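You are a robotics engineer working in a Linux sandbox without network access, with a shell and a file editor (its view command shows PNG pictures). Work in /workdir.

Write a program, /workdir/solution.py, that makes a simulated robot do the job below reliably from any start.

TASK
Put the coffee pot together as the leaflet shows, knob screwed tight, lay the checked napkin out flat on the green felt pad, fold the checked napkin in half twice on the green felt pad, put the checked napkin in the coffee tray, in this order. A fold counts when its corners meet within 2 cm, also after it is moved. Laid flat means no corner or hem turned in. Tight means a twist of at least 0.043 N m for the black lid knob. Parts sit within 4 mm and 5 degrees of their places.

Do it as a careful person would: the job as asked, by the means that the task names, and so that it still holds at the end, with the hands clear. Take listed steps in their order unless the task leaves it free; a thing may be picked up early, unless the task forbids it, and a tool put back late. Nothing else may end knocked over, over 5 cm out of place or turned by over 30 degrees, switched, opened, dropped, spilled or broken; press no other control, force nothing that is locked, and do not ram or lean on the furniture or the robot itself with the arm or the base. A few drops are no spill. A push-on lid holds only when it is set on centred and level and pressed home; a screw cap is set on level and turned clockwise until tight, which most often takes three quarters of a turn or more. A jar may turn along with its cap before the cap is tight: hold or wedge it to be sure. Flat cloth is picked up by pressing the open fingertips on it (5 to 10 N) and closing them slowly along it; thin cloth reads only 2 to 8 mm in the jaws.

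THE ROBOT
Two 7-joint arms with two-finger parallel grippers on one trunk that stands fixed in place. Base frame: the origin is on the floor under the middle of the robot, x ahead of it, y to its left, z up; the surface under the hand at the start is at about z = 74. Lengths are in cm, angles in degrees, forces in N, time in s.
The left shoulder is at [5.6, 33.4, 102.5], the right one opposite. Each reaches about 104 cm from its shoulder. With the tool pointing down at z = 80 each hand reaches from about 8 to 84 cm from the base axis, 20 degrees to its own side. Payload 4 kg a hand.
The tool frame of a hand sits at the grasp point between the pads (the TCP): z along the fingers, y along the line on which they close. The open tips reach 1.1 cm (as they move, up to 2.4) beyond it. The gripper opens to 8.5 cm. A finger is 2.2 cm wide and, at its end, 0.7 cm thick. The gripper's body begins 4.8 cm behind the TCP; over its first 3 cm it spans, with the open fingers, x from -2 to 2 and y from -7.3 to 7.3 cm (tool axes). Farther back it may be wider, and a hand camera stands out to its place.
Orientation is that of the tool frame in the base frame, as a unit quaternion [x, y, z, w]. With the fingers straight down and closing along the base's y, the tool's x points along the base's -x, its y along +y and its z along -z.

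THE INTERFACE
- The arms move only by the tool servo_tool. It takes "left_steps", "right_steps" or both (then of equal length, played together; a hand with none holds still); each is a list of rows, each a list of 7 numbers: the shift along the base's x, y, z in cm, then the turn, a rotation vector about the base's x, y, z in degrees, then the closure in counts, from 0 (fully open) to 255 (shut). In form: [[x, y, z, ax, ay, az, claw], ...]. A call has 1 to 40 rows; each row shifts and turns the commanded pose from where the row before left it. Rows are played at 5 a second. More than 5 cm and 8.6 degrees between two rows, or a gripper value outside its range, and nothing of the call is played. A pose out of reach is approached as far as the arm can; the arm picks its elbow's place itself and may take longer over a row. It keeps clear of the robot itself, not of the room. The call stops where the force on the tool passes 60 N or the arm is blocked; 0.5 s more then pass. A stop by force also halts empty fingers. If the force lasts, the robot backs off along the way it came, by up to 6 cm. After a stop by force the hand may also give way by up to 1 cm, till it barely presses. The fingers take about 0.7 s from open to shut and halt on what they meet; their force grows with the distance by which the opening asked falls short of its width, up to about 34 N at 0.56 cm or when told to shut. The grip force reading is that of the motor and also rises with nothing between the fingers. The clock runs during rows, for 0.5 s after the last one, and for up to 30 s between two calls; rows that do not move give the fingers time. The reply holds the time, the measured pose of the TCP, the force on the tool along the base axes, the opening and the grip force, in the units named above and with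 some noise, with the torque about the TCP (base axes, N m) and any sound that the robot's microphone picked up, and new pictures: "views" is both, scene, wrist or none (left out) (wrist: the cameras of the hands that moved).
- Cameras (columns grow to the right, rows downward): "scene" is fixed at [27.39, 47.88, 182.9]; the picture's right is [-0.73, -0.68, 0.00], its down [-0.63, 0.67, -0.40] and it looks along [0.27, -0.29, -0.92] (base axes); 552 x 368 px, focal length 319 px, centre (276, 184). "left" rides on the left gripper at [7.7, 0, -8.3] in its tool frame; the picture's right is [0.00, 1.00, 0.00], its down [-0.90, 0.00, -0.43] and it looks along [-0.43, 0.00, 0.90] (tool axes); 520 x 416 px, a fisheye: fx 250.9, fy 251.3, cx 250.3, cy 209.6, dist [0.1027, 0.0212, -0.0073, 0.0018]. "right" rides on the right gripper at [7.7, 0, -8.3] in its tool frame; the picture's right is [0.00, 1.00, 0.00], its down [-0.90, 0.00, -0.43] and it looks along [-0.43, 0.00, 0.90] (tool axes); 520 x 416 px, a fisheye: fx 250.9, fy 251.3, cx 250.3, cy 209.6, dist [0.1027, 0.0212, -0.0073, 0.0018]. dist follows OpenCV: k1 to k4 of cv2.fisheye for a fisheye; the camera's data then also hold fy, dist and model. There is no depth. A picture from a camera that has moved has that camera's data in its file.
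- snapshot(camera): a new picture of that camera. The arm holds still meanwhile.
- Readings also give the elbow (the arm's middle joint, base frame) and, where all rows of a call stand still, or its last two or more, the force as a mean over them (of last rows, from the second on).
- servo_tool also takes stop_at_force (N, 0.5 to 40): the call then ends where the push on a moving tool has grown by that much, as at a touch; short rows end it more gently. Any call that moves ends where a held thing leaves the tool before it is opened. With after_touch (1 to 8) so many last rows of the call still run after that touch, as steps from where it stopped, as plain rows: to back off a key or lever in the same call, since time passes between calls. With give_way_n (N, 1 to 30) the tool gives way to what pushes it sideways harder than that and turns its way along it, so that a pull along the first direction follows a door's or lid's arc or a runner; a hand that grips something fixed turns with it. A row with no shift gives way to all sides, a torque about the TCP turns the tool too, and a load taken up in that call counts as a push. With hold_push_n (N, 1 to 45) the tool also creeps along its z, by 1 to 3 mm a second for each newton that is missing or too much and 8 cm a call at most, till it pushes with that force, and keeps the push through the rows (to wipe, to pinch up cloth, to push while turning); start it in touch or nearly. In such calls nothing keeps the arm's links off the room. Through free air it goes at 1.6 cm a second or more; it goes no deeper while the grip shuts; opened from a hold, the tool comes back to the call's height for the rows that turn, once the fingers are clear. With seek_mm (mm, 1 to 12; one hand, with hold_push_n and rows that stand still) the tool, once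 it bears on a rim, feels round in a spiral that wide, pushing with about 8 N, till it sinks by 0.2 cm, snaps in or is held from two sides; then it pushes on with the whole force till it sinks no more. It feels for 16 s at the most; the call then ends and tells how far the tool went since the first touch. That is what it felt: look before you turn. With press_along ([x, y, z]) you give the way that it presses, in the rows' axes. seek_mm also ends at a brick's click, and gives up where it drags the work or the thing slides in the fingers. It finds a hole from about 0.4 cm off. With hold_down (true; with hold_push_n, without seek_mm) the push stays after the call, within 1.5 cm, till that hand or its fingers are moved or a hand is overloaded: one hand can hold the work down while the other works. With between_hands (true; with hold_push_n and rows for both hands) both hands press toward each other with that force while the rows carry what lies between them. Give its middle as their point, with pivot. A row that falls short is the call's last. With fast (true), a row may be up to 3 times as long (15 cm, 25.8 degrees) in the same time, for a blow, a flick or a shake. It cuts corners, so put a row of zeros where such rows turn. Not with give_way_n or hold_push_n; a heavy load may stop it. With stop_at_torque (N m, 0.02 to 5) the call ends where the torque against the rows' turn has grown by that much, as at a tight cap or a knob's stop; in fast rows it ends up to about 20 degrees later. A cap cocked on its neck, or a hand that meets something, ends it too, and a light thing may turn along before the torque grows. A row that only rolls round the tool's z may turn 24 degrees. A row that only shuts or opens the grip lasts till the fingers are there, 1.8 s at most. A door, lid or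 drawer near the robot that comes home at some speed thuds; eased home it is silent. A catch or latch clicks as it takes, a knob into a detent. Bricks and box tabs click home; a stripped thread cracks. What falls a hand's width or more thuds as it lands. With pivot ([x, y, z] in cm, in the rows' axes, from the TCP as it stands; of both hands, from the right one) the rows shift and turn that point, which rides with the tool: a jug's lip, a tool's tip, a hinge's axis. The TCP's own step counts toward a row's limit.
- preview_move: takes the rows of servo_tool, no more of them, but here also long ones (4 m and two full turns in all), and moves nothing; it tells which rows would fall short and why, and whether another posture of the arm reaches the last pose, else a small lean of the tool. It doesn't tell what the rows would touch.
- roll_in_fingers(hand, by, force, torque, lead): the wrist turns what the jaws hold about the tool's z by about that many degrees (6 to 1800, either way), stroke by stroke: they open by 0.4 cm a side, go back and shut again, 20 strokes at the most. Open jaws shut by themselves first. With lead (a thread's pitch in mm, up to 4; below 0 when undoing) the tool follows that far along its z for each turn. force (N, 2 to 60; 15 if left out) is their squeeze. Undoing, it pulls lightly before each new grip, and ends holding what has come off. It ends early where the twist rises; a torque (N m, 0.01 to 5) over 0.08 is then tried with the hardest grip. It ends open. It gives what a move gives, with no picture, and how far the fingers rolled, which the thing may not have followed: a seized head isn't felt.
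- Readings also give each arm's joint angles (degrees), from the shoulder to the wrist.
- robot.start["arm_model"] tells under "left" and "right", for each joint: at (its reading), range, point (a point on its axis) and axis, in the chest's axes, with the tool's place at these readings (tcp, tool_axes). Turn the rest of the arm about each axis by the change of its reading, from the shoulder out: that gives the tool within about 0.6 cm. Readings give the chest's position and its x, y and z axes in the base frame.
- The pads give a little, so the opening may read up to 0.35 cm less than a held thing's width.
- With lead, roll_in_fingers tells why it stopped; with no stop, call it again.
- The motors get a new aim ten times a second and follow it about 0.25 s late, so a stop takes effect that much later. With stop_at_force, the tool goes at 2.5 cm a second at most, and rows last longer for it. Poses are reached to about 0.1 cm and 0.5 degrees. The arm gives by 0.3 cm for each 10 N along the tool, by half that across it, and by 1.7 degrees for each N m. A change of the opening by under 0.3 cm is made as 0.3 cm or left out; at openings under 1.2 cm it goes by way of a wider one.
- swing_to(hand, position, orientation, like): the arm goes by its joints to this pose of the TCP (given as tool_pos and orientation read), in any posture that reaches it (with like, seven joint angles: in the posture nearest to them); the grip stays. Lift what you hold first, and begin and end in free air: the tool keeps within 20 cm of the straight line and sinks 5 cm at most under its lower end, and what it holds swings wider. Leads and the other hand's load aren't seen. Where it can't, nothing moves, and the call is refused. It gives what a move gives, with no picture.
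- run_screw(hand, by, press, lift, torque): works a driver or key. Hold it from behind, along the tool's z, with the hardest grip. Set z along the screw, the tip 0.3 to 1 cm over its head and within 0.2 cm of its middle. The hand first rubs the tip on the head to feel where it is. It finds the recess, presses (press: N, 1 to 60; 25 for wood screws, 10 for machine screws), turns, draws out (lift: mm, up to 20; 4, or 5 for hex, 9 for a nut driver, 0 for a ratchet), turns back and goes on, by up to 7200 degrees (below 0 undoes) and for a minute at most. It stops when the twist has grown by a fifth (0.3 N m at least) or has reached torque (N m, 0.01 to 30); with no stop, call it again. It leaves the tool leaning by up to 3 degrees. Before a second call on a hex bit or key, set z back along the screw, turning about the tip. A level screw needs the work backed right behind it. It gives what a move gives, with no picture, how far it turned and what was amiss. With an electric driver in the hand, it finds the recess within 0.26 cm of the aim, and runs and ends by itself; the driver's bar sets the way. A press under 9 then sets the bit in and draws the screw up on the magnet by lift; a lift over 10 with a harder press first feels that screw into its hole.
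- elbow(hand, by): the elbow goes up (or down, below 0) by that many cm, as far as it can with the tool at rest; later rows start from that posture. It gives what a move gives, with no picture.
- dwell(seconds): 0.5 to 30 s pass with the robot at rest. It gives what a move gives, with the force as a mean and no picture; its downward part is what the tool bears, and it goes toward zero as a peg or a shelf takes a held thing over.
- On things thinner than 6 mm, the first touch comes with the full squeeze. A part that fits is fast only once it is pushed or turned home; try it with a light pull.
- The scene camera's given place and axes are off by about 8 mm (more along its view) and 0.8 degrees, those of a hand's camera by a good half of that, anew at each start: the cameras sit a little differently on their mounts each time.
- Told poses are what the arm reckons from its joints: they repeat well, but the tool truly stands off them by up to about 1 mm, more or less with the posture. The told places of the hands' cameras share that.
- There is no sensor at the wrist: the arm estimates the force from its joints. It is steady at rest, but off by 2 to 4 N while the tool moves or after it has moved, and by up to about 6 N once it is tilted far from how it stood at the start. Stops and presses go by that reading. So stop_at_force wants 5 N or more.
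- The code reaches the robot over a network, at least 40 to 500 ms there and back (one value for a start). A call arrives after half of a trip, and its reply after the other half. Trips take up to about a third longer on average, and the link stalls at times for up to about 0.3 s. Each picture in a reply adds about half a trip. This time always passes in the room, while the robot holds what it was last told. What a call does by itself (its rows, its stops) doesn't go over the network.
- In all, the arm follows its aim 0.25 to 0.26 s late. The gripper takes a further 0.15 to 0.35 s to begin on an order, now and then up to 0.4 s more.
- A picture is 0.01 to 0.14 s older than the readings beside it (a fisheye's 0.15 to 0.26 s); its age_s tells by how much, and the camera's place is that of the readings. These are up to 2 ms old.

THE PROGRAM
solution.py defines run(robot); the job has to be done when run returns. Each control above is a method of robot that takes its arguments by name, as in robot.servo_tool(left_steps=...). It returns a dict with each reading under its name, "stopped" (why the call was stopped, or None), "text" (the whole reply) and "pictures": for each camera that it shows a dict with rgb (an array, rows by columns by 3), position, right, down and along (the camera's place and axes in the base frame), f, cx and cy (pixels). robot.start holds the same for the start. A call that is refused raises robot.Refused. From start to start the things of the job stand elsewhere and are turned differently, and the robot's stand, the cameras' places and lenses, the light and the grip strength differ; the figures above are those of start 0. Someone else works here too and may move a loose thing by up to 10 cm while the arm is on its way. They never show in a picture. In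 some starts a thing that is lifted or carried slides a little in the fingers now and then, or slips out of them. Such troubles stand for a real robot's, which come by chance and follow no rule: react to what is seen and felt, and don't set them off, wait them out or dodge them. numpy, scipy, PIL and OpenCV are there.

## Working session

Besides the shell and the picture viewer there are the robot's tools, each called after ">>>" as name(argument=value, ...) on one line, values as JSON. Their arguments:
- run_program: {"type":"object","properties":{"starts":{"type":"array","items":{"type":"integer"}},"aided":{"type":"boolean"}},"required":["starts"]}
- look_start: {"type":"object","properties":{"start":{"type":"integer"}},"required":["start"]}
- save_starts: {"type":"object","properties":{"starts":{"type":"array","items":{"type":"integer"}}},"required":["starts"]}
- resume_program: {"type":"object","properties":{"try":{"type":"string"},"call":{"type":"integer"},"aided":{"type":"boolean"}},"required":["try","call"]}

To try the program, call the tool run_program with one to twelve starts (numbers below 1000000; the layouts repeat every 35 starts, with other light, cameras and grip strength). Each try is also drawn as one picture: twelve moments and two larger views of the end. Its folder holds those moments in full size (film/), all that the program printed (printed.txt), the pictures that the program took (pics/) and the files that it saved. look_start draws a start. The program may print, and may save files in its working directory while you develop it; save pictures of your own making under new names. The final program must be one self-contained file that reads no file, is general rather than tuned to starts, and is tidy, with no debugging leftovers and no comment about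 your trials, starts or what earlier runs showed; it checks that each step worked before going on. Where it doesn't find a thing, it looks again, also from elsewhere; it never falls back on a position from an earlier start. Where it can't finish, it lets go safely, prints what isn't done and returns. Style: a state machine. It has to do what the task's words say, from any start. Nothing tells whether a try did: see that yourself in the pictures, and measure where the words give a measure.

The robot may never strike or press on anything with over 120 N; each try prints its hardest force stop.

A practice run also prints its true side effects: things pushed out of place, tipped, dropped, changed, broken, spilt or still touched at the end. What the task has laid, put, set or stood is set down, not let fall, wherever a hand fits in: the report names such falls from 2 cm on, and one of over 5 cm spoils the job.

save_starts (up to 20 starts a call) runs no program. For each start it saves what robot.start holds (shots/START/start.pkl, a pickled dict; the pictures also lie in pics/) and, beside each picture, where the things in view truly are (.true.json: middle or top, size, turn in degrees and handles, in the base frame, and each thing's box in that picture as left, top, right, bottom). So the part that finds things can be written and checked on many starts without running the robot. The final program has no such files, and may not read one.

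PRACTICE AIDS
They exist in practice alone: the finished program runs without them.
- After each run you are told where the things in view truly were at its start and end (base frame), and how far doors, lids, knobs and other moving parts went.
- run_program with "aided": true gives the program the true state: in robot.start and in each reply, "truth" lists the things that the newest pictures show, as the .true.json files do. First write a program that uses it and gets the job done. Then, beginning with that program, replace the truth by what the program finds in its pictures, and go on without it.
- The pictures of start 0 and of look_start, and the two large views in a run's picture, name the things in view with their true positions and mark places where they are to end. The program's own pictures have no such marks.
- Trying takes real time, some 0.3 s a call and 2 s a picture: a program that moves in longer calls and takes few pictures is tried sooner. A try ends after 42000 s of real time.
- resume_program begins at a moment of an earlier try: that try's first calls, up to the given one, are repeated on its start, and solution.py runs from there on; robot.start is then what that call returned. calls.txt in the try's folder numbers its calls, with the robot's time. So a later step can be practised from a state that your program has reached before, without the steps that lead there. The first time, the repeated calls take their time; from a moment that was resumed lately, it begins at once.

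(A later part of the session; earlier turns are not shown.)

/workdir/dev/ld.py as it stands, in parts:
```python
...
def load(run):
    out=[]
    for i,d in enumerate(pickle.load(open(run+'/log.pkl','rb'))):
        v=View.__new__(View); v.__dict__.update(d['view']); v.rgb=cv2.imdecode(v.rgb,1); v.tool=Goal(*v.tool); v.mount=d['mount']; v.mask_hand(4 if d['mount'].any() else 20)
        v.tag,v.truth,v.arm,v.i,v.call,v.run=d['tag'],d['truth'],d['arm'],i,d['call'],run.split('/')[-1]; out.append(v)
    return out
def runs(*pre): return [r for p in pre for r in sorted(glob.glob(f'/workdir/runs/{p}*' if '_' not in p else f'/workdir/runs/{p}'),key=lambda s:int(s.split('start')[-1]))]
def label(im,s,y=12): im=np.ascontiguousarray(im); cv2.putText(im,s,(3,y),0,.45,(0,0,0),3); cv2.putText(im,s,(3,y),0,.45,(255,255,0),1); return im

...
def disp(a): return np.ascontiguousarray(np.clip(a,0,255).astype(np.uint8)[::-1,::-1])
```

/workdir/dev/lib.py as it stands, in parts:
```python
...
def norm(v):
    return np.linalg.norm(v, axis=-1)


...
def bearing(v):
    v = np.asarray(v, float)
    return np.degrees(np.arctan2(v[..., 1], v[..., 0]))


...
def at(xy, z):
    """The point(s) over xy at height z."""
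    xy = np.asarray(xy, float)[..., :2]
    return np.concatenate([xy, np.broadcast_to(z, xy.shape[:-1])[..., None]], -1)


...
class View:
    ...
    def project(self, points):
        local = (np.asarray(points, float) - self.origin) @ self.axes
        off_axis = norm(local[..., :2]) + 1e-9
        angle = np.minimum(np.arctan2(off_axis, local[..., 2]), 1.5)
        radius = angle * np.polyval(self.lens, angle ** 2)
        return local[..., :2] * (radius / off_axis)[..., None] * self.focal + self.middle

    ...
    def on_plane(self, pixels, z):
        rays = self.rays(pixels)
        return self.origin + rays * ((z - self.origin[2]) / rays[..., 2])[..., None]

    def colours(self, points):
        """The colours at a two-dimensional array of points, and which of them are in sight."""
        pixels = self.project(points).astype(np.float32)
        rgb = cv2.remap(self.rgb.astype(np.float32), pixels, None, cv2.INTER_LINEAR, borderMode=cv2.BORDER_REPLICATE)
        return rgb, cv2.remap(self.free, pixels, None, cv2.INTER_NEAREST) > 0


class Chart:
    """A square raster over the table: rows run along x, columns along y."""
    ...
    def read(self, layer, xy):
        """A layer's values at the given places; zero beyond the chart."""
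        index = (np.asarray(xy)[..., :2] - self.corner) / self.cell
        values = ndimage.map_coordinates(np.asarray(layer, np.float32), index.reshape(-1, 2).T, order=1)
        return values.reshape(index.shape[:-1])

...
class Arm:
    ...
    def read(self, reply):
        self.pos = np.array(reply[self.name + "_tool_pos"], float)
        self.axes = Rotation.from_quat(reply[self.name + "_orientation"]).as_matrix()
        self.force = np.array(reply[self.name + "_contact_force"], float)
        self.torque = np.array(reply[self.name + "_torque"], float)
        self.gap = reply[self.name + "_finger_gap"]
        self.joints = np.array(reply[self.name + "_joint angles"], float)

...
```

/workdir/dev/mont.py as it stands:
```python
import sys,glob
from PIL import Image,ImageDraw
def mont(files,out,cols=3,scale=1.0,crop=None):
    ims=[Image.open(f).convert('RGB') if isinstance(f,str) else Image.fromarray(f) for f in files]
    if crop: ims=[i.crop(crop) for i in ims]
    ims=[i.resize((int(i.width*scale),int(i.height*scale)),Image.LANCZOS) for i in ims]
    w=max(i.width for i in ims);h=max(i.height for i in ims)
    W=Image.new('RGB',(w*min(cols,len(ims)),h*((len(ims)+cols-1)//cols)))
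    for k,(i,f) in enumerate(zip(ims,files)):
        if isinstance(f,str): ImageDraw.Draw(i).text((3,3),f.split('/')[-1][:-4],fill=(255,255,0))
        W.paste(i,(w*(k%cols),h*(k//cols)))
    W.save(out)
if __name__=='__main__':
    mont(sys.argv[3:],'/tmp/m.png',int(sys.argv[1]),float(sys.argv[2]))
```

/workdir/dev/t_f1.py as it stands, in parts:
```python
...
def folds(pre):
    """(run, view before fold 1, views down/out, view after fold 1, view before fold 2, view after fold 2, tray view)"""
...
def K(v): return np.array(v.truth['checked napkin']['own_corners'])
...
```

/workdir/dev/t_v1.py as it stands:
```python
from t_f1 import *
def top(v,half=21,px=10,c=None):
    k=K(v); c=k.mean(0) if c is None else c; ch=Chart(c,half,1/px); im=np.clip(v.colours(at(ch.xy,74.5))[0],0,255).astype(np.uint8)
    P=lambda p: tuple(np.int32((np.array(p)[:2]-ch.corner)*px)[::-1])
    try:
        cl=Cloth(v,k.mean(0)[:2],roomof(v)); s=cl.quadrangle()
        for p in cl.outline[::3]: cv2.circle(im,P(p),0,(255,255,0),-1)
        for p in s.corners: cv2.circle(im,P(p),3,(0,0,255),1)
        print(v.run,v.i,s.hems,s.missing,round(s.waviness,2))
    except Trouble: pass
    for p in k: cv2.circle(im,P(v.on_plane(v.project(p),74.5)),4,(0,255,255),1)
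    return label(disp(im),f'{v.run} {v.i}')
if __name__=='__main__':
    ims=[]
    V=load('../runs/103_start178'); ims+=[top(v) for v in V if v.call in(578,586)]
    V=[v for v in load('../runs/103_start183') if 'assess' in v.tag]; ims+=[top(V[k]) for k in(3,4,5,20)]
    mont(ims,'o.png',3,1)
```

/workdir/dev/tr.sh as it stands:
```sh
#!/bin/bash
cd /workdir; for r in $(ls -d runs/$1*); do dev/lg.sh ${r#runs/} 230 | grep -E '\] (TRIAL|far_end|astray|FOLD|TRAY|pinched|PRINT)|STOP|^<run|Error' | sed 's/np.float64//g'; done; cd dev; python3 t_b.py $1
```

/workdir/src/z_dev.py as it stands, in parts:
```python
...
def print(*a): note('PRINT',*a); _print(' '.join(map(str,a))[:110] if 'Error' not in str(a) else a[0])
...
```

```bash
cd /workdir/dev; cat t_v3.py; cat ld.py; cat t_f3.py; ls
```

```text
from t_v1 import *
V=[v for v in load('../runs/'+sys.argv[1]) if 'assess' in v.tag]
a,b=map(int,sys.argv[2:4]); ims=[]
for v in V:
    if a<=v.call<=b:
        ch=Chart(roomof(v).pad.centre+[3,-5],31,1/4); ims.append(label(disp(v.colours(at(ch.xy,74.5))[0]),str(v.call)))
mont(ims,'o.png',6,1)
import pickle,glob,sys
sys.path.insert(0,'/workdir/dev')
import builtins; builtins.note=lambda *a:None
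from lib import *
import lib
from mont import mont
np.set_printoptions(precision=2,suppress=True,linewidth=200)
def load(run):
    out=[]
    for i,d in enumerate(pickle.load(open(run+'/log.pkl','rb'))):
        v=View.__new__(View); v.__dict__.update(d['view']); v.rgb=cv2.imdecode(v.rgb,1); v.tool=Goal(*v.tool); v.mount=d['mount']; v.mask_hand(4 if d['mount'].any() else 20)
        v.tag,v.truth,v.arm,v.i,v.call,v.run=d['tag'],d['truth'],d['arm'],i,d['call'],run.split('/')[-1]; out.append(v)
    return out
def runs(*pre): return [r for p in pre for r in sorted(glob.glob(f'/workdir/runs/{p}*' if '_' not in p else f'/workdir/runs/{p}'),key=lambda s:int(s.split('start')[-1]))]
def label(im,s,y=12): im=np.ascontiguousarray(im); cv2.putText(im,s,(3,y),0,.45,(0,0,0),3); cv2.putText(im,s,(3,y),0,.45,(255,255,0),1); return im

def loadcal(run):
    V=load(run); M=pickle.load(open('/workdir/dev/mounts.pkl','rb'))
    for v in V:
        if not v.mount.any(): v.remount(M[run.split('start')[-1],v.arm][0]); v.mask_hand(4)
    return V
def disp(a): return np.ascontiguousarray(np.clip(a,0,255).astype(np.uint8)[::-1,::-1])
import sys,re,glob,numpy as np
np.set_printoptions(formatter={'float':lambda x:'%4.1f'%x},linewidth=200)
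def A(m): return np.array([float(x) for x in re.findall(r'-?\d+\.?\d*',m)])
def C(l): return A(re.findall(r'\[\[.*?\]\]',l)[-1]).reshape(-1,3)
fold=sys.argv[1]; rows=[]
for d in sorted(sum([glob.glob('../runs/%s_start*'%r) for r in sys.argv[2:]],[]),key=lambda s:(s.split('_')[0],int(s.split('start')[1]))):
    L=[l for l in open(d+'/log.txt') if ' pic ' not in l]
    for k,l in enumerate(L):
        if '] FOLD' in l: n=l.split('FOLD')[1][0]
        if 'TRIAL shut' in l: sh=k
        if 'TRIAL top' in l and n==fold:
            try: dn=next(j for j in range(k,k+6) if 'TRIAL down' in L[j]); ot=next(j for j in range(dn,dn+6) if 'TRIAL out' in L[j])
            except StopIteration: continue
            c0=C(L[sh]); o=np.argsort(c0[:,0]); near,far=o[:2],o[2:]; near=near[np.argsort(-c0[near,1])]; far=far[np.argsort(-c0[far,1])]
            est=A(re.findall(r'\[\[.*?\]\]',l)[0]).reshape(2,2); t,dw,ou=C(l)[:,:2],C(L[dn])[:,:2],C(L[ot])[:,:2]
            F=[A(x)[1] for x in re.findall(r' F(\[.*?\])',L[dn-1])]
            for j in ((1,) if fold=='1' else (0,1)):
                nn,ff=(near,far) if fold=='1' else (near[[j]],far[[j]])
                r=np.r_[est[j]-t[ff].mean(0),dw[nn].mean(0)-est[j],(ou-dw)[nn].mean(0),-(ou-t)[ff].mean(0),ou[nn].mean(0)-ou[ff].mean(0),(F[1]-F[0])/2]
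                rows.append(np.r_[j,r]); print(d[8:].replace('_start','/').ljust(7),'LR'[j],'see',r[:2],'hold',r[2:4],'rel',r[4:6],'base',r[6:8],'=',r[8:10],'F%.0f'%r[10],L[k-2+j].split()[-1])
rows=np.array(rows)
for j in set(rows[:,0]): print(rows[rows[:,0]==j,1:].mean(0),rows[rows[:,0]==j,1:].std(0))
base0.py
cam0.py
cs.sh
e1.py
e10.py
e11.py
e12.py
e13.py
e2.py
e3.py
e4.py
e5.py
e6.py
e7.py
e8.py
e9.py
ed.py
fin.py
final.py
kin.py
l2.sh
last.sh
ld.py
lg.sh
lib.py
mk.sh
mont.py
mounts.pkl
o.png
o1.png
o2.png
o_fold_hang.py
orth.py
q.sh
res.sh
rng.sh
show.sh
src_bak1
src_bak2
src_bak3
src_bak4
src_bak5
src_bak6
src_bak7
src_bak8
src_bak9
t_all.py
t_ar.py
t_as.py
t_b.py
t_c.py
t_c1.py
t_cal.py
t_close.py
t_corner.py
t_cr.py
t_curl.py
t_edge.py
t_f.py
t_f1.py
t_f2.py
t_f3.py
t_fl.py
t_fo.py
t_ft.py
t_ft2.py
t_heap.py
t_held.py
t_hm.py
t_hv.py
t_in.py
t_ins.py
t_ins2.py
t_ir.py
t_kn.py
t_lat.py
t_lat2.py
t_lat3.py
t_leaf.py
t_lf.py
t_ln.py
t_lo.py
t_ly.py
t_m.py
t_mv.py
t_off.py
t_one.py
t_p2.py
t_p3.py
t_p4.py
t_p5.py
t_p6.py
t_p7.py
t_parts.py
t_pat.py
t_pd.py
t_pf.py
t_pinch.py
t_pk.py
t_plan.py
t_ps.py
t_quad.py
t_rp.py
t_s5.py
t_sag.py
t_seq.py
t_sh.py
t_side.py
t_sl.py
t_sm.py
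t_sm2.py
t_sp.py
t_sq.py
t_st.py
t_stn.py
t_sv.py
t_tc.py
t_ti.py
t_tip.py
t_tm.py
t_tmp.py
t_tow.py
t_tq.py
t_tr.py
t_tray.py
t_tw2.py
t_tw3.py
t_tz.py
t_v1.py
t_v2.py
t_v3.py
t_wall.py
tr.sh
x1.py
x2.py
x3.py
x4.py
x5.py
x6.py
x7.py
x8.py
x9.py
x_asm.py
x_cloth.py
x_full.py
x_sv.py
x_tp.py
xb.py
xc.py
xf.py
xr.py
```

```bash
cd /workdir/dev; ls ../runs | sed 's/_.*//' | uniq -c | tail -22 | tr '\n' ' '; echo; python3 t_f3.py 0 105 | tail -36;  python3 t_f3.py 0 100 101 102 103 | tail -2; python3 t_f3.py 1 105 | tail -18
```

```text
      1 084       1 085       1 086       1 087       1 088       1 089       1 090       1 091       1 092       1 093       1 094       1 095      12 096      12 097       3 098      12 099       6 100       6 101      12 102      12 103       6 104      12 105 
105/175 L see [ 0.1  1.0] hold [-0.6 -1.7] rel [ 2.7  0.4] base [-0.3 -0.2] = [ 1.9 -0.5] F2 0.94
105/175 R see [ 1.0 -1.0] hold [-1.0 -0.6] rel [ 0.5 -0.3] base [-0.8  0.6] = [-0.3 -1.3] F2 0.74
105/175 L see [ 0.1  0.6] hold [-1.0 -2.1] rel [ 0.8  2.2] base [-0.2 -0.1] = [-0.3  0.6] F2 0.91
105/175 R see [ 0.1 -0.5] hold [-1.0  0.2] rel [ 1.2  0.2] base [-0.1  0.2] = [ 0.2  0.1] F2 0.92
105/176 L see [ 0.3  0.8] hold [-0.6 -1.8] rel [ 0.9  1.0] base [-0.1 -0.1] = [ 0.5 -0.1] F4 0.92
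105/176 R see [ 0.3 -0.5] hold [-0.9 -0.2] rel [ 0.9 -0.2] base [-0.5  0.4] = [-0.2 -0.5] F4 0.89
105/178 L see [ 0.1  0.3] hold [-0.8 -1.7] rel [ 1.4  2.3] base [-1.0 -0.5] = [-0.3  0.4] F4 0.95
105/178 R see [-0.1  0.1] hold [-0.5  0.1] rel [ 1.0  0.4] base [-0.0 -0.3] = [ 0.4  0.3] F4 0.93
105/180 L see [ 0.5  0.9] hold [-0.3 -2.3] rel [ 0.4  2.7] base [-0.8 -0.4] = [-0.2  0.9] F8 0.88
105/180 R see [-0.5 -0.2] hold [-0.8 -0.0] rel [ 1.8  1.1] base [-0.4 -0.1] = [ 0.2  0.8] F8 0.94
105/182 L see [ 0.6  0.1] hold [-0.4 -1.6] rel [ 0.7  1.6] base [-0.5 -0.3] = [ 0.4 -0.2] F2 0.89
105/182 R see [ 0.4 -0.4] hold [-0.3 -0.7] rel [ 0.5 -0.1] base [-0.6  0.4] = [ 0.0 -0.8] F2 0.92
105/182 L see [-0.4  0.4] hold [-0.9 -1.5] rel [ 0.9  1.8] base [-0.0 -0.1] = [-0.4  0.6] F2 0.97
105/182 R see [ 0.3 -0.5] hold [-0.8 -0.6] rel [ 0.6 -0.1] base [-0.3  0.2] = [-0.2 -1.0] F2 0.94
105/183 L see [ 0.6  1.0] hold [-0.8 -0.7] rel [ 0.6  0.1] base [-0.5 -0.4] = [-0.1  0.0] F-1 0.94
105/183 R see [ 0.4 -0.1] hold [-0.9 -0.5] rel [ 0.5  0.0] base [-0.1 -0.0] = [-0.1 -0.6] F-1 0.91
105/183 L see [ 0.1  0.2] hold [-0.5 -0.6] rel [ 0.8  0.4] base [-0.1 -0.1] = [ 0.3 -0.1] F1 0.92
105/183 R see [ 0.3 -0.3] hold [-0.7 -0.6] rel [ 0.5  0.0] base [-0.2  0.2] = [-0.1 -0.7] F1 0.94
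105/184 L see [ 0.5  0.0] hold [-0.1 -1.9] rel [ 0.7  2.4] base [-0.7 -0.4] = [ 0.4  0.1] F4 0.97
105/184 R see [ 0.4 -0.5] hold [-0.8 -0.3] rel [ 1.0  0.1] base [-0.4  0.1] = [ 0.2 -0.6] F4 0.85
105/187 L see [ 0.0  0.6] hold [-0.3 -2.0] rel [ 1.3  2.2] base [-0.1 -0.1] = [ 0.9  0.7] F3 0.92
105/187 R see [-0.1 -0.7] hold [-0.2  0.0] rel [ 0.9  0.6] base [-0.0  0.1] = [ 0.6  0.0] F3 0.89
105/188 L see [ 0.8 -0.3] hold [-0.3 -0.9] rel [ 0.7  0.9] base [-0.3 -0.1] = [ 0.9 -0.4] F3 0.93
105/188 R see [-0.4 -0.7] hold [-0.6 -0.7] rel [ 0.6 -0.3] base [-0.0 -0.0] = [-0.4 -1.7] F3 0.84
105/189 L see [-0.1  1.0] hold [-0.7 -1.5] rel [ 0.8  2.2] base [-0.1 -0.0] = [-0.1  1.7] F5 0.90
105/189 R see [ 1.2 -0.1] hold [-0.6  0.1] rel [ 1.4  0.7] base [-0.5  0.1] = [ 1.5  0.8] F5 0.80
105/189 L see [-0.2 -0.1] hold [-0.6 -1.7] rel [ 1.6  1.7] base [-0.7 -0.2] = [ 0.1 -0.3] F4 0.94
105/189 R see [-0.4 -0.7] hold [-0.6 -0.2] rel [ 0.5 -0.2] base [-0.0  0.4] = [-0.5 -0.7] F4 0.92
105/190 L see [ 0.3  1.0] hold [-0.8 -1.0] rel [ 0.5  1.1] base [-0.0 -0.4] = [ 0.0  0.7] F3 0.92
105/190 R see [ 0.5 -0.5] hold [-1.2 -0.5] rel [ 0.9  0.1] base [-0.6  0.3] = [-0.4 -0.6] F3 0.80
105/191 L see [-0.1  0.5] hold [ 0.1 -2.5] rel [ 0.4  1.6] base [-0.2 -0.2] = [ 0.2 -0.6] F4 0.83
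105/191 R see [ 0.4 -0.9] hold [-0.4  0.1] rel [ 0.7  0.2] base [-0.5  0.2] = [ 0.2 -0.4] F4 0.92
105/191 L see [ 0.4 -0.1] hold [-0.1 -1.9] rel [ 0.7  1.8] base [-0.5  0.2] = [ 0.4  0.0] F6 0.86
105/191 R see [ 0.6 -0.5] hold [-0.6 -0.9] rel [ 0.9  0.6] base [-0.5  0.6] = [ 0.4 -0.2] F6 0.91
[ 0.2  0.5 -0.5 -1.6  0.9  1.6 -0.4 -0.2  0.3  0.2  3.3] [ 0.3  0.4  0.3  0.5  0.5  0.8  0.3  0.2  0.6  0.6  2.0]
[ 0.3 -0.5 -0.7 -0.3  0.8  0.2 -0.3  0.2  0.1 -0.4  3.3] [ 0.4  0.3  0.2  0.3  0.4  0.4  0.2  0.2  0.5  0.6  2.0]
[ 0.4  0.7 -0.6 -1.5  0.7  1.4 -0.4 -0.2  0.1  0.4  2.3] [ 0.3  0.3  0.4  0.6  0.4  0.8  0.3  0.2  0.4  0.5  2.0]
[ 0.4 -0.6 -0.6  0.0  0.7  0.1 -0.3  0.2  0.2 -0.3  2.3] [ 0.4  0.4  0.3  0.4  0.4  0.4  0.4  0.2  0.6  0.5  2.0]
105/175 R see [ 0.3 -0.9] hold [-1.6  0.1] rel [ 0.2  0.2] base [-0.5 -0.4] = [-1.5 -1.0] F7 0.84
105/175 R see [ 1.0  0.4] hold [-1.1  0.1] rel [ 0.4  0.0] base [-0.1  0.5] = [ 0.1  1.0] F8 0.83
105/176 R see [ 1.1 -0.2] hold [-1.5 -0.2] rel [ 0.4 -0.3] base [-0.2  0.2] = [-0.2 -0.5] F7 0.81
105/178 R see [ 0.5 -0.5] hold [-0.2  0.5] rel [-0.1 -0.8] base [-0.1 -0.0] = [ 0.1 -0.8] F4 0.95
105/180 R see [ 1.2 -0.4] hold [-0.6  0.2] rel [ 0.4 -0.2] base [-0.6  0.4] = [ 0.4  0.0] F6 0.79
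105/182 R see [ 0.2 -0.3] hold [-1.2 -0.0] rel [ 0.4 -0.2] base [-0.2  0.2] = [-0.7 -0.3] F5 0.93
105/182 R see [ 0.2 -0.1] hold [-1.2 -0.3] rel [ 0.2 -0.6] base [-0.0  0.1] = [-0.9 -0.8] F2 0.95
105/183 R see [ 1.0 -0.1] hold [-0.6  0.4] rel [-0.3 -0.3] base [-0.4  0.2] = [-0.4  0.2] F0 0.79
105/183 R see [ 0.8 -0.1] hold [-0.6  0.6] rel [ 0.2  0.2] base [-0.2  0.3] = [ 0.2  0.9] F5 0.87
105/184 R see [ 0.4 -0.3] hold [-1.0  0.1] rel [ 0.4  0.0] base [-0.1 -0.0] = [-0.3 -0.2] F7 0.91
105/187 R see [ 0.7 -0.1] hold [-0.4  0.2] rel [ 0.6 -0.1] base [-0.7  0.1] = [ 0.2  0.0] F6 0.90
105/188 R see [ 0.4 -0.1] hold [-1.5  0.0] rel [ 0.4 -0.5] base [-0.0 -0.0] = [-0.8 -0.6] F4 0.79
105/189 R see [ 1.1 -0.1] hold [-0.7  0.8] rel [ 0.1 -0.1] base [-0.3  0.1] = [ 0.2  0.6] F8 0.89
105/189 R see [ 0.3  0.3] hold [-1.1 -0.1] rel [ 0.4 -0.2] base [-0.2 -0.1] = [-0.6 -0.2] F8 0.93
105/190 R see [ 0.6 -0.1] hold [-1.0  0.7] rel [ 0.6  0.1] base [ 0.1  0.1] = [ 0.2  0.8] F7 0.95
105/191 R see [ 0.8 -0.5] hold [-1.3  0.1] rel [ 0.1 -1.3] base [-0.4  0.6] = [-0.8 -1.1] F10 0.89
105/191 R see [ 0.7  0.1] hold [-0.8  0.0] rel [ 0.1 -1.1] base [-0.2  0.5] = [-0.2 -0.5] F9 0.90
[ 0.7 -0.2 -1.0  0.2  0.3 -0.3 -0.2  0.2 -0.3 -0.1  6.0] [ 0.3  0.3  0.4  0.3  0.2  0.4  0.2  0.2  0.5  0.6  2.4]
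```

```bash
cd /workdir/dev; python3 t_fo.py 096 097 098 099 100 101 102 103 | cut -c1-400 | sed 's/g0[.0-9,]* //g' | head -70
```

```text
096/3   L[ 0.2  0.2  0.4] R[-0.2 -0.1  0.1] | n[ 0.1  0.2 -0.1] f[-0.2  0.3  0.0] d[ 0.3  0.1  0.5] =0.6 | 0.6 0.6 0.6 0.8
096/5  
096/9   L[ 0.1  0.9  1.5] R[ 0.6  0.1  0.0] | n[ 0.1  0.5  0.1] f[-1.0  0.4 -0.2] d[ 1.1 -0.2  0.2] =1.7 | 1.8 1.6 1.6 1.1
096/14 
096/70 
096/71  L[-0.1  0.8  0.0] R[ 0.4  0.1  0.0] | n[-0.1  0.7  0.1] f[-0.7 -0.2  0.0] d[ 0.1 -0.4  0.2] =0.8 | 1.1 1.0 1.0 0.9
096/72  L[-0.1  0.8  0.7] R[ 0.2 -0.1  0.6] | n[ 0.2  0.4  0.3] f[-0.5  0.0 -0.1] d[ 0.9  0.4  0.2] =1.5 | 1.6 1.2 1.2 1.1
096/74 
096/76  L[ 0.6  0.1  0.0] R[ 0.2 -0.6  0.0] | n[ 0.0 -0.5  0.1] f[ 0.1  0.7  0.0] d[ 0.1 -0.3  0.8] =1.2 | 1.1 1.4 1.4 1.2
096/77  L[ 0.5 -0.4  0.1] R[ 0.0 -1.0  0.7] | n[ 0.8 -0.2 -0.4] f[-0.5 -0.7 -0.2] d[-0.0  0.1  0.8] =1.3 | 0.8 0.8 0.8 1.4
096/78 
096/80 
097/5  
097/14 
097/70 
097/74 
097/105
097/106
097/107
097/108
097/109
097/110
097/111
097/112
098/108
098/109
098/112
099/5  
099/108
099/109
099/112
099/113
099/114
099/115
099/116
099/117
099/118
099/119
099/120
100/74 
100/121
100/122
100/123
100/124
100/140
101/141
101/142
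101/143
101/144
101/145
101/146
102/142 L[ 0.2  0.2  0.9] R[-0.2 -0.6  1.7] | n[ 0.8 -0.5 -0.9] f[-0.1  0.4 -0.4] d[ 0.1  0.4  0.5] =1.3 | 1.0 0.8 0.8 1.3
102/147 L[ 0.0  1.1  0.5] R[ 0.1 -0.2  0.5] | n[ 0.0  0.0 -0.2] f[-0.8  0.0  0.0] d[ 0.9  0.3  0.1] =1.3 | 1.7 1.3 1.3 1.0
102/148 L[ 0.3 -0.6  2.0] R[-0.3 -0.1  0.7] | n[ 0.1  0.1  0.6] f[ 0.2 -0.4  0.5] d[ 0.9  0.4  0.5] =1.5 L[ 0.1  0.4  1.1] R[ 0.3 -0.6  0.4] | n[ 0.8 -0.3 -0.2] f[-0.1 -0.6  0.0] d[ 0.1 -0.2  0.7] =1.0 | 0.9 1.1 1.0
102/149 L[ 0.0  1.3 -0.1] R[ 0.1  0.3 -0.1] | n[ 0.3  0.1  0.0] f[-1.1  0.1  0.2] d[ 1.2  0.8 -0.2] =2.1 L[ 0.2  0.8  0.0] R[ 1.1 -0.1 -0.1] | n[-0.1  0.7  0.0] f[-0.5  0.3  0.0] d[ 1.3  1.0  0.3] =1.9 | 2.0 1.6 1.6 1.1
102/150 L[ 0.3  0.7  0.8] R[ 0.2 -0.3  0.6] | n[ 0.4 -0.1 -0.1] f[-0.7  0.0 -0.5] d[ 0.8  0.5  0.2] =1.5 | 1.5 1.1 1.0 1.0
102/151 L[ 0.9 -0.2  0.0] R[-0.1 -0.7  0.2] | n[ 0.6  0.2 -0.1] f[-0.2 -0.9  0.0] d[-0.3 -0.5  0.0] =1.3 | 1.4 1.8 1.8 1.6
102/152 L[ 0.9 -0.6  1.6] R[-1.1  0.4  1.0] | n[ 0.9 -1.0  0.8] f[-0.3 -0.7  0.7] d[-0.3  1.2  0.5] =2.1 | 2.2 2.1 2.1 2.5
102/153 L[-0.3  0.5  0.1] R[-0.2 -1.1  0.0] | n[ 0.3 -0.1 -0.1] f[-0.2 -0.2  0.0] d[ 0.0 -0.1  0.3] =0.5 | 0.6 0.5 0.6 0.9
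102/154 L[ 0.8  0.7  0.3] R[-0.1 -0.7  0.0] | n[ 0.4 -0.3 -0.1] f[-0.4  0.8  0.0] d[ 0.4 -1.2  0.2] =1.9 | 2.0 2.1 2.1 1.4
102/155 L[ 0.4 -0.4  1.2] R[-0.2 -0.9 -0.1] | n[ 0.7  0.0  0.1] f[-0.6 -0.6  0.3] d[ 0.2 -0.1  0.5] =1.0 | 1.1 1.1 1.2 1.3
102/156 L[ 0.5  0.9  0.4] R[ 1.8  1.4  1.1] | n[ 0.7  1.7  0.1] f[-0.5  0.5  0.0] d[ 0.3  0.2  0.2] =1.8 | 1.3 0.9 0.9 1.2
102/157 L[-0.4 -0.1  0.7] R[ 0.4 -0.9  0.2] | n[ 0.5 -0.2  0.0] f[ 0.1 -0.2  0.3] d[-0.0  0.0  0.2] =0.5 | 0.5 0.8 0.7 1.1
103/158 L[-0.1 -0.1  0.1] R[-0.6 -1.3  0.7] | n[ 0.8  0.4 -0.5] f[-0.2  0.1  0.1] d[ 0.2  0.2  0.2] =1.0 | 0.9 0.7 0.7 1.2
103/159 L[ 0.3  0.4  0.4] R[-0.3 -0.9  0.0] L[ 0.0 -0.1  0.5] R[-0.2 -0.9  0.0] | n[ 0.5 -0.1 -0.1] f[-0.1 -0.1  0.0] d[ 0.0  0.2  0.2] =0.5 | 0.6 0.3 0.4 0.9
103/175 L[-0.2  0.5 -0.1] R[ 0.8 -0.5  0.2] | n[ 0.5 -0.2 -0.2] f[-0.4 -0.1  0.0] d[ 1.5  1.6  0.1] =2.5 L[-0.3  0.3 -0.3] R[-0.4 -0.1  0.1] | n[ 0.0  0.4 -0.2] f[-0.2 -0.4  0.2] d[ 0.7  1.5  0.0] =2.1 L[-0.1  0.7  0.3] R[ 0.1  0.4  0.7] | n[ 0.3  0.0  0.8] f[-0.6 -0.1 -0.3] d[ 1.5  1.8  0.2] =2.7 L[-0.2  0.0  1.8] R[-0.2  0.0  0.8] | n[ 0.1  0.0  0.0] f
103/176 L[-0.4  0.9  0.9] R[ 1.1  0.0  0.0] L[-0.7  0.1 -0.2] R[ 0.5 -0.4  0.4] L[ 0.1  0.7 -0.2] R[ 0.4 -0.1  0.5] | n[ 0.3 -0.2 -0.7] f[-0.7  0.0  0.1] d[ 0.5  0.8  0.8] =1.6 | 1.4 1.7 1.6 1.6
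103/177 L[ 0.7  0.3  0.4] R[-0.3 -0.3  0.0] | n[ 0.4  0.3  0.0] f[-0.3  0.6 -0.1] d[ 0.3  0.2  0.6] =1.0 | 1.1 0.9 0.9 0.8
103/178 L[ 0.3  0.0  1.0] R[ 0.5  0.1  1.8] | n[-0.4  0.9  0.5] f[-0.7 -0.6  0.8] d[ 0.5  0.8  0.1] =1.7 miss miss miss miss miss miss miss
103/179
```

```bash
cd /workdir/dev; cat t_v1.py; cat mont.py; cat ../src/a_geom.py ../src/b_view.py
```

```text
from t_f1 import *
def top(v,half=21,px=10,c=None):
    k=K(v); c=k.mean(0) if c is None else c; ch=Chart(c,half,1/px); im=np.clip(v.colours(at(ch.xy,74.5))[0],0,255).astype(np.uint8)
    P=lambda p: tuple(np.int32((np.array(p)[:2]-ch.corner)*px)[::-1])
    try:
        cl=Cloth(v,k.mean(0)[:2],roomof(v)); s=cl.quadrangle()
        for p in cl.outline[::3]: cv2.circle(im,P(p),0,(255,255,0),-1)
        for p in s.corners: cv2.circle(im,P(p),3,(0,0,255),1)
        print(v.run,v.i,s.hems,s.missing,round(s.waviness,2))
    except Trouble: pass
    for p in k: cv2.circle(im,P(v.on_plane(v.project(p),74.5)),4,(0,255,255),1)
    return label(disp(im),f'{v.run} {v.i}')
if __name__=='__main__':
    ims=[]
    V=load('../runs/103_start178'); ims+=[top(v) for v in V if v.call in(578,586)]
    V=[v for v in load('../runs/103_start183') if 'assess' in v.tag]; ims+=[top(V[k]) for k in(3,4,5,20)]
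    mont(ims,'o.png',3,1)
import sys,glob
from PIL import Image,ImageDraw
def mont(files,out,cols=3,scale=1.0,crop=None):
    ims=[Image.open(f).convert('RGB') if isinstance(f,str) else Image.fromarray(f) for f in files]
    if crop: ims=[i.crop(crop) for i in ims]
    ims=[i.resize((int(i.width*scale),int(i.height*scale)),Image.LANCZOS) for i in ims]
    w=max(i.width for i in ims);h=max(i.height for i in ims)
    W=Image.new('RGB',(w*min(cols,len(ims)),h*((len(ims)+cols-1)//cols)))
    for k,(i,f) in enumerate(zip(ims,files)):
        if isinstance(f,str): ImageDraw.Draw(i).text((3,3),f.split('/')[-1][:-4],fill=(255,255,0))
        W.paste(i,(w*(k%cols),h*(k//cols)))
    W.save(out)
if __name__=='__main__':
    mont(sys.argv[3:],'/tmp/m.png',int(sys.argv[1]),float(sys.argv[2]))
"""Puts the coffee pot together, then spreads, folds and stows the checked napkin.

Lengths are in cm, angles in degrees, forces in N, all in the robot's base frame.
The file runs from the ground up: geometry, cameras, arms, perception, and last the
state machine that does the job.
"""
import contextlib
import itertools
from collections import Counter, namedtuple

import cv2
import numpy as np
from scipy import ndimage
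from scipy.optimize import least_squares
from scipy.spatial.transform import Rotation

TABLE = 74.0
PAD_TOP = TABLE + 0.4
TABLE_EDGE = -22.0  # from the middle of the pad
UP = np.array([0.0, 0.0, 1.0])


# ---------------------------------------------------------------- geometry

def norm(v):
    return np.linalg.norm(v, axis=-1)


def unit(v):
    v = np.asarray(v, float)
    return v / (norm(v)[..., None] + 1e-12)


def heading(angle):
    """Unit vector(s) in the plane."""
    return np.stack([np.cos(np.radians(angle)), np.sin(np.radians(angle))], -1)


def bearing(v):
    v = np.asarray(v, float)
    return np.degrees(np.arctan2(v[..., 1], v[..., 0]))


def wrap(angle, period=360.0):
    return (angle + period / 2) % period - period / 2


def at(xy, z):
    """The point(s) over xy at height z."""
    xy = np.asarray(xy, float)[..., :2]
    return np.concatenate([xy, np.broadcast_to(z, xy.shape[:-1])[..., None]], -1)


def turn(rotvec):
    return Rotation.from_rotvec(rotvec, degrees=True).as_matrix()


def rotvec_of(matrix):
    return Rotation.from_matrix(matrix).as_rotvec(degrees=True)


def attitude(yaw, lean=(0.0, 0.0)):
    """Tool axes with the camera toward yaw and the fingers swung from straight down by lean."""
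    return turn([lean[1], -lean[0], 0.0]) @ turn(UP * yaw) @ np.diag([1.0, -1.0, -1.0])


def yaw_and_lean(axes):
    """Inverse of attitude."""
    lean = unit(axes[:2, 2]) * np.degrees(np.arccos(np.clip(-axes[2, 2], -1, 1)))
    return float(bearing(turn([-lean[1], lean[0], 0.0]) @ axes[:, 0])), lean


# ---------------------------------------------------------------- the hand and its camera

OPEN, SHUT = 8.53, 0.0
CAMERA_AT = np.array([7.7, 0.0, -8.3])
CAMERA_LEAN = 40  # the hand may lean so far with its camera underneath before that nears the table

Goal = namedtuple("Goal", "pos axes gap", defaults=(None, None, None))


def tip_length(gap):
    """How far the fingertips reach beyond the TCP: they swing on links of 5.7 cm."""
    return 2.4 - 5.715 + np.sqrt(5.715 ** 2 - (gap / 2 - 0.62) ** 2)


def box_points(xs, ys, zs, count=3):
    return np.array(list(itertools.product(*(np.linspace(*span, count) for span in (xs, ys, zs)))))


def gripper_solids(gap, count=3):
    """Convex pieces of the gripper as points in the tool frame: body, fingertips, fingers and links."""
    half, tip = gap / 2, tip_length(gap)
    solids = [box_points((-3.2, 3.2), (-4.0, 4.0), (-12.0, -7.0), count)]
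    for side in ([1, 1, 1], [1, -1, 1]):
        knuckle = box_points((-1.5, 1.5), (half, half + 3.0), (tip - 5.8, tip - 4.2), count)
        solids += [side * box_points((-1.1, 1.1), (half, half + 0.8), (tip - 4.0, tip), count),
                   side * np.r_[box_points((-1.1, 1.1), (half, half + 1.4), (tip - 2.5, tip - 1.5), count), knuckle],
                   side * np.r_[box_points((-2.0, 2.0), (0.6, 6.8), (-9.5, -8.0), count), knuckle]]
    return solids


class View:
    """A picture from a hand's fisheye camera, with the correction of that camera's mount."""

    def __init__(self, picture, arm):
        self.rgb = np.ascontiguousarray(picture["rgb"], np.uint8)
        self.focal = np.array([picture["f"], picture["fy"]])
        self.middle = np.array([picture["cx"], picture["cy"]]) - 0.5
        self.lens = np.r_[np.array(picture["dist"])[::-1], 1.0]
        u, _, v = np.linalg.svd(np.c_[picture["right"], picture["down"], picture["along"]])
        self.told = np.array(picture["position"], float), u @ v
        self.tool = Goal(arm.pos, arm.axes, arm.gap)
        self.remount(arm.mount)
        self.mask_hand(4 if arm.mount.any() else 20)

    def remount(self, mount):
        """mount: shift (cm) and turn (degrees) of the camera from its told place, in its own axes."""
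        origin, axes = self.told
        self.origin, self.axes = origin + axes @ mount[:3], axes @ turn(mount[3:])

    def mask_hand(self, margin):
        """Marks the pixels that show the room and not the camera's own gripper."""
        self.free = np.zeros(self.rgb.shape[:2], np.uint8)
        cv2.circle(self.free, tuple(map(int, self.middle)), int(1.17 * self.focal[0]), 1, -1)
        for solid in gripper_solids(self.tool.gap, 4):
            hull = cv2.convexHull(self.project(self.tool.pos + solid @ self.tool.axes.T).astype(np.int32))
            cv2.fillConvexPoly(self.free, hull, 0)
            cv2.polylines(self.free, [hull], True, 0, 2 * margin)

    def project(self, points):
        local = (np.asarray(points, float) - self.origin) @ self.axes
        off_axis = norm(local[..., :2]) + 1e-9
        angle = np.minimum(np.arctan2(off_axis, local[..., 2]), 1.5)
        radius = angle * np.polyval(self.lens, angle ** 2)
        return local[..., :2] * (radius / off_axis)[..., None] * self.focal + self.middle

    def rays(self, pixels):
        flat = (np.asarray(pixels, float) - self.middle) / self.focal
        angles = np.linspace(0, 1.5, 1500)
        angle = np.interp(norm(flat), angles * np.polyval(self.lens, angles ** 2), angles)
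        return np.concatenate([unit(flat) * np.sin(angle)[..., None], np.cos(angle)[..., None]], -1) @ self.axes.T

    def on_plane(self, pixels, z):
        rays = self.rays(pixels)
        return self.origin + rays * ((z - self.origin[2]) / rays[..., 2])[..., None]

    def colours(self, points):
        """The colours at a two-dimensional array of points, and which of them are in sight."""
        pixels = self.project(points).astype(np.float32)
        rgb = cv2.remap(self.rgb.astype(np.float32), pixels, None, cv2.INTER_LINEAR, borderMode=cv2.BORDER_REPLICATE)
        return rgb, cv2.remap(self.free, pixels, None, cv2.INTER_NEAREST) > 0


class Chart:
    """A square raster over the table: rows run along x, columns along y."""

    def __init__(self, centre, half, cell):
        self.cell = cell
        self.corner = np.asarray(centre, float)[:2] - half
        self.xy = self.place(np.moveaxis(np.indices((int(2 * half / cell) + 1,) * 2), 0, -1))

    def place(self, index):
        return self.corner + np.asarray(index) * self.cell

    def read(self, layer, xy):
        """A layer's values at the given places; zero beyond the chart."""
        index = (np.asarray(xy)[..., :2] - self.corner) / self.cell
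        values = ndimage.map_coordinates(np.asarray(layer, np.float32), index.reshape(-1, 2).T, order=1)
        return values.reshape(index.shape[:-1])

    def blur(self, layer, sigma):
        return cv2.GaussianBlur(np.asarray(layer, np.float32), (0, 0), sigma / self.cell)

    def depth(self, mask):
        """How far inside the mask each cell lies."""
        return self.cell * cv2.distanceTransform(mask.astype(np.uint8), cv2.DIST_L2, 5)

    def peak(self, layer):
        index = np.unravel_index(np.argmax(layer), layer.shape)
        return self.place(index), float(layer[index])


def lightness(rgb):
    return np.log(rgb.mean(-1) + 15)


def blueness(rgb):
    return (rgb[..., 2] - rgb[..., 0]) / (rgb[..., 2] + rgb[..., 0] + 30)


def greenness(rgb):
    return (rgb[..., 1] - np.maximum(rgb[..., 0], rgb[..., 2] * 0.9)) / (rgb[..., 1] + 20)


def redness(rgb):
    return (rgb[..., 0] + rgb[..., 2] - 2 * rgb[..., 1]) / (rgb.sum(-1) + 45)


def yellowness(rgb):
    return (rgb[..., 1] - rgb[..., 2]) / (rgb[..., 1] + rgb[..., 2] + 30)


def largest(mask):
    labels, count = ndimage.label(mask)
    return labels == 1 + np.argmax(np.bincount(labels.ravel(), minlength=2)[1:]) if count else mask


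def falling_edges(view, points, outward, reach, feature, least):
    """Pixels where the feature drops most along short lines through the points, and which lines have one."""
    offsets = np.linspace(-reach, reach, 41)
    rgb, seen = view.colours(points[:, None] + offsets[:, None] * outward[:, None])
    pixel = norm(points.mean(0) - view.origin) / view.focal[0]
    sigma = max(0.8 * pixel / (offsets[1] - offsets[0]), 0.7)
    drop = -2.5 * sigma * ndimage.gaussian_filter1d(feature(rgb), sigma, axis=1, order=1, mode="nearest")
    best = np.argmax(drop[:, 1:-1], 1) + 1
    before, top, after = (drop[np.arange(len(best)), best + k] for k in (-1, 0, 1))
    fine = best + np.clip(0.5 * (after - before) / np.maximum(2 * top - before - after, 1e-9), -1, 1)
    found = seen.all(1) & (top > least) & (top >= before) & (top >= after)
    return view.project(points + np.interp(fine, range(41), offsets)[:, None] * outward), found
```

```bash
cd /workdir/dev; cat t_f1.py | head -30; cat > t_ck.py <<'E'
from t_f1 import *
# dataset of check views
import os
D=[]
for r in runs('096','102','103','105'):
    V=load(r)
    L=open(r+'/log.txt').read().split('\n')
    pic={int(l.split(' pic ')[1].split()[0]):n for n,l in enumerate(L) if ' pic ' in l}
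    for v in V:
        if 'check' in v.tag or ('measure' in v.tag):
            nxt=[l for l in L[pic[v.i]+1:pic[v.i]+3]]
            kind=next((w for l in nxt for w in('FOLD0','FOLD1','FOLD2','TRAY') if '] '+w in l),None)
            st=next(l.split('STATE ')[1].split()[0] for l in L[pic[v.i]::-1] if 'STATE ' in l)
            v.kind,v.state=kind,st
            if kind: D.append(v)
        elif 'carry' in v.tag or 'slide_to_edge' in v.tag: v.kind='carry' if 'carry' in v.tag else 'slide'; v.state=v.kind; D.append(v)
pickle.dump(D,open('/tmp/ck.pkl','wb'))
print(Counter((v.kind,v.state) for v in D))
E
python3 t_ck.py
```

```text
from ld import *
import re,os
def folds(pre):
    """(run, view before fold 1, views down/out, view after fold 1, view before fold 2, view after fold 2, tray view)"""
    out=[]
    for r in runs(*pre):
        if not os.path.exists(r+'/log.pkl'): continue
        txt=open(r+'/log.txt').read()
        if 'FOLD1' not in txt: continue
        V=load(r); cur=None; pic=None
        for l in txt.split('\n'):
            if m:=re.search(r' pic (\d+) ',l): pic=int(m[1])
            if '] FOLD0' in l: cur={'run':r.split('/')[-1].replace('_start','/'),'f0':V[pic]}; out.append(cur)
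            if cur is None: continue
            if '] TRIAL top' in l: cur['top2' if 'f1' in cur else 'top1']=V[pic-1:pic+1]
            if '] TRIAL down' in l: cur['down2' if 'f1' in cur else 'down1']=V[pic-1:pic+1]
            if '] TRIAL out' in l: cur['out2' if 'f1' in cur else 'out1']=V[pic-1:pic+1]
            if '] TRIAL shut' in l: cur['shut3' if 'f2' in cur else 'shut2' if 'f1' in cur else 'shut1']=V[pic-1:pic+1]
            if '] FOLD1' in l: cur['t1' if 'f1' in cur else 'f1']=V[pic]
            if '] FOLD2' in l: cur['t2' if 'f2' in cur else 'f2']=V[pic]
            if '] TRAY' in l: cur['tray']=V[pic]
    return [c for c in out if 'f1' in c]
def K(v): return np.array(v.truth['checked napkin']['own_corners'])
def roomof(v):
    r=Room(); r.pad=Rectangle(np.array(v.truth['green felt pad']['top'][:2]),0,np.array([39,38.5])); t=v.truth['coffee tray']; r.tray=Rectangle(np.array(t.get('top',t.get('centre'))[:2]),t['yaw'],TRAY_SIZE); return r
if __name__=='__main__':
    F=folds(['074','075','079','096','102']); pickle.dump(F,open('/tmp/folds.pkl','wb')); print(len(F))
    ims=[]
    for c in F:
        if c['run'] not in('102/142','102/152','102/156','079/43','102/153'): continue
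Counter({('carry', 'carry'): 212, ('slide', 'slide'): 182, ('FOLD1', 'assess'): 103, ('FOLD2', 'assess'): 75, ('FOLD0', 'assess'): 64, ('FOLD1', 'check'): 55, ('FOLD2', 'check'): 51, ('TRAY', 'check'): 36})
```

```bash
cd /workdir/dev; cat > t_ck.py <<'E'
from t_f1 import *
def sp(k): return norm(k[:,None]-k).max()
def zoom(v,c,half=5,px=22,z=74.8):
    ch=Chart(c,half,1/px); im=np.clip(v.colours(at(ch.xy,z))[0],0,255).astype(np.uint8)
    P=lambda p: tuple(np.int32((np.array(p)[:2]-ch.corner)*px)[::-1])
    for p,col in zip(K(v),[(0,255,255),(0,0,255),(255,0,255),(0,0,0)]): cv2.circle(im,P(v.on_plane(v.project(p),z)),3,col,1)
    return disp(im)
if __name__=='__main__':
    F=folds(['074','075','079','096','102','103','105']); pickle.dump(F,open('/tmp/folds.pkl','wb')); print(len(F))
    G=sorted([c for c in F if 'f2' in c],key=lambda c:-sp(K(c['f2'])))
    print([(c['run'],round(sp(K(c['f2'])),1),round(sp(K(c['tray'])),1) if 'tray' in c else None) for c in G].__repr__().replace('np.float64',''))
    ims=[label(zoom(c['f2'],K(c['f2']).mean(0)[:2]+[-1.5,1.5]),'%s %.1f'%(c['run'],sp(K(c['f2'])))) for c in G[:18]+G[-6:]]
    mont(ims,'o.png',6,1)
E
python3 t_ck.py
```

```text
88
[('075/41', (20.4), None), ('105/175', (3.5), (25.3)), ('103/175', (2.7), None), ('103/175', (2.5), None), ('074/6', (2.4), None), ('105/188', (2.3), (2.6)), ('075/13', (2.2), None), ('079/43', (2.2), (3.4)), ('102/152', (2.1), (2.5)), ('102/149', (2.1), None), ('103/175', (2.1), None), ('075/11', (2.1), (2.8)), ('075/17', (2.0), (0.9)), ('102/149', (1.9), (1.1)), ('105/189', (1.9), None), ('102/154', (1.9), (1.4)), ('102/156', (1.8), (1.2)), ('103/184', (1.8), None), ('105/191', (1.8), None), ('075/8', (1.8), (1.6)), ('103/178', (1.7), None), ('075/19', (1.7), (1.7)), ('103/175', (1.7), None), ('105/182',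 (1.7), None), ('096/9', (1.7), (1.1)), ('079/46', (1.6), (2.6)), ('075/15', (1.6), (2.5)), ('075/42', (1.6), (1.4)), ('103/176', (1.6), (1.6)), ('105/175', (1.6), (1.9)), ('102/150', (1.5), (1.0)), ('102/148', (1.5), None), ('096/72', (1.5), (1.1)), ('074/47', (1.5), (1.9)), ('105/182', (1.4), None), ('103/175', (1.4), (1.9)), ('105/183', (1.4), None), ('079/49', (1.4), (1.6)), ('105/183', (1.4), None), ('074/1', (1.4), (1.8)), ('102/147', (1.3), (1.0)), ('075/18', (1.3), (1.7)), ('105/190', (1.3), (1.3)), ('105/189', (1.3), (1.8)), ('102/151', (1.3), (1.6)), ('102/142', (1.3), (1.3)), ('096/77', (1.3), (1.4)), ('079/53', (1.3), (1.7)), ('105/180', (1.3), (0.8)), ('075/35', (1.2), (0.9)), ('079/38', (1.2), (1.9)), ('096/76', (1.2), (1.2)), ('103/180', (1.2), (1.2)), ('105/178', (1.1), (1.0)), ('074/0', (1.1), (6.8)), ('105/191', (1.1), (1.4)), ('074/2', (1.1), (1.5)), ('074/5', (1.1), (1.5)), ('079/39', (1.0), (1.1)), ('102/148', (1.0), None), ('103/184', (1.0), (0.9)), ('105/176', (1.0), (1.5)), ('103/158', (1.0), (1.2)), ('102/155', (1.0), (1.3)), ('074/4', (1.0), (1.7)), ('075/16', (1.0), (0.9)), ('103/177', (1.0), (0.8)), ('074/44', (1.0), (0.9)), ('074/3', (1.0), (1.6)), ('074/50', (0.9), (1.8)), ('074/45', (0.9), (1.6)), ('096/71', (0.8), (0.9)), ('105/184', (0.8), (1.5)), ('079/48', (0.8), (1.4)), ('105/187', (0.8), (1.0)), ('079/52', (0.8), (0.9)), ('103/181', (0.6), (1.1)), ('096/3', (0.6), (0.8)), ('102/157', (0.5), (1.1)), ('103/159', (0.5), (0.9)), ('102/153', (0.5), (0.9))]
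```

View /workdir/dev/o.png

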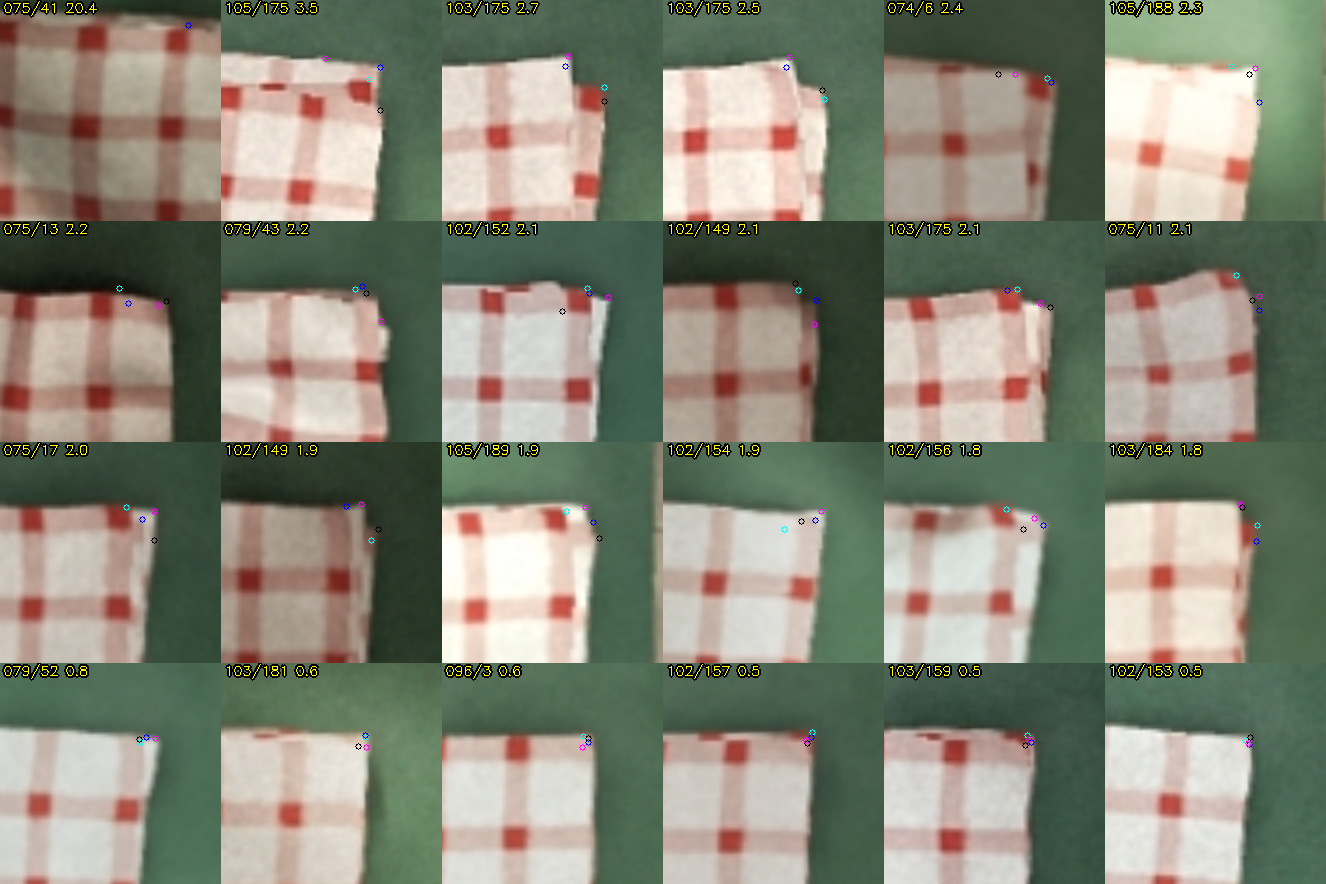

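```bash
cd /workdir/dev; cat > t_ck2.py <<'E'
from t_ck import *
F=pickle.load(open('/tmp/folds.pkl','rb'))
def order(c):
    k=K(c['f0']); m=k.mean(0); a=(bearing(k-m)+180)%360; return np.argsort(a)   # near right, far right, far left, near left
if __name__=='__main__':
    R=[]
    for c in F:
        o=order(c); k=K(c['f1'])[o]
        for s,(a,b) in zip('RL',((0,1),(3,2))): R.append((norm((k[a]-k[b])[:2]),c,s,k[a],k[b]))
    R.sort(key=lambda r:-r[0]); ims=[]
    for g,c,s,a,b in R[:26]:
        if g>5: continue
        v=c['f1']; z=74.7; px=22; ch=Chart((a+b)[:2]/2+[-1.5,1.5*(1 if s=='R' else -1)],5,1/px); im=np.clip(v.colours(at(ch.xy,z))[0],0,255).astype(np.uint8)
        for p,col in((a,(0,0,255)),(b,(0,0,0))): cv2.circle(im,tuple(np.int32((v.on_plane(v.project(p),z)[:2]-ch.corner)*px)[::-1]),3,col,1)
        ims.append(label(label(disp(im),'%s %s %.1f z%.1f,%.1f'%(c['run'],s,g,a[2]-74.5,b[2]-74.5)),' '.join('%.1f'%sp(K(c[t])) for t in('f2','tray') if t in c),28))
    mont(ims[:24],'o.png',6,1)
E
python3 t_ck2.py
```

```text
(no output)
```

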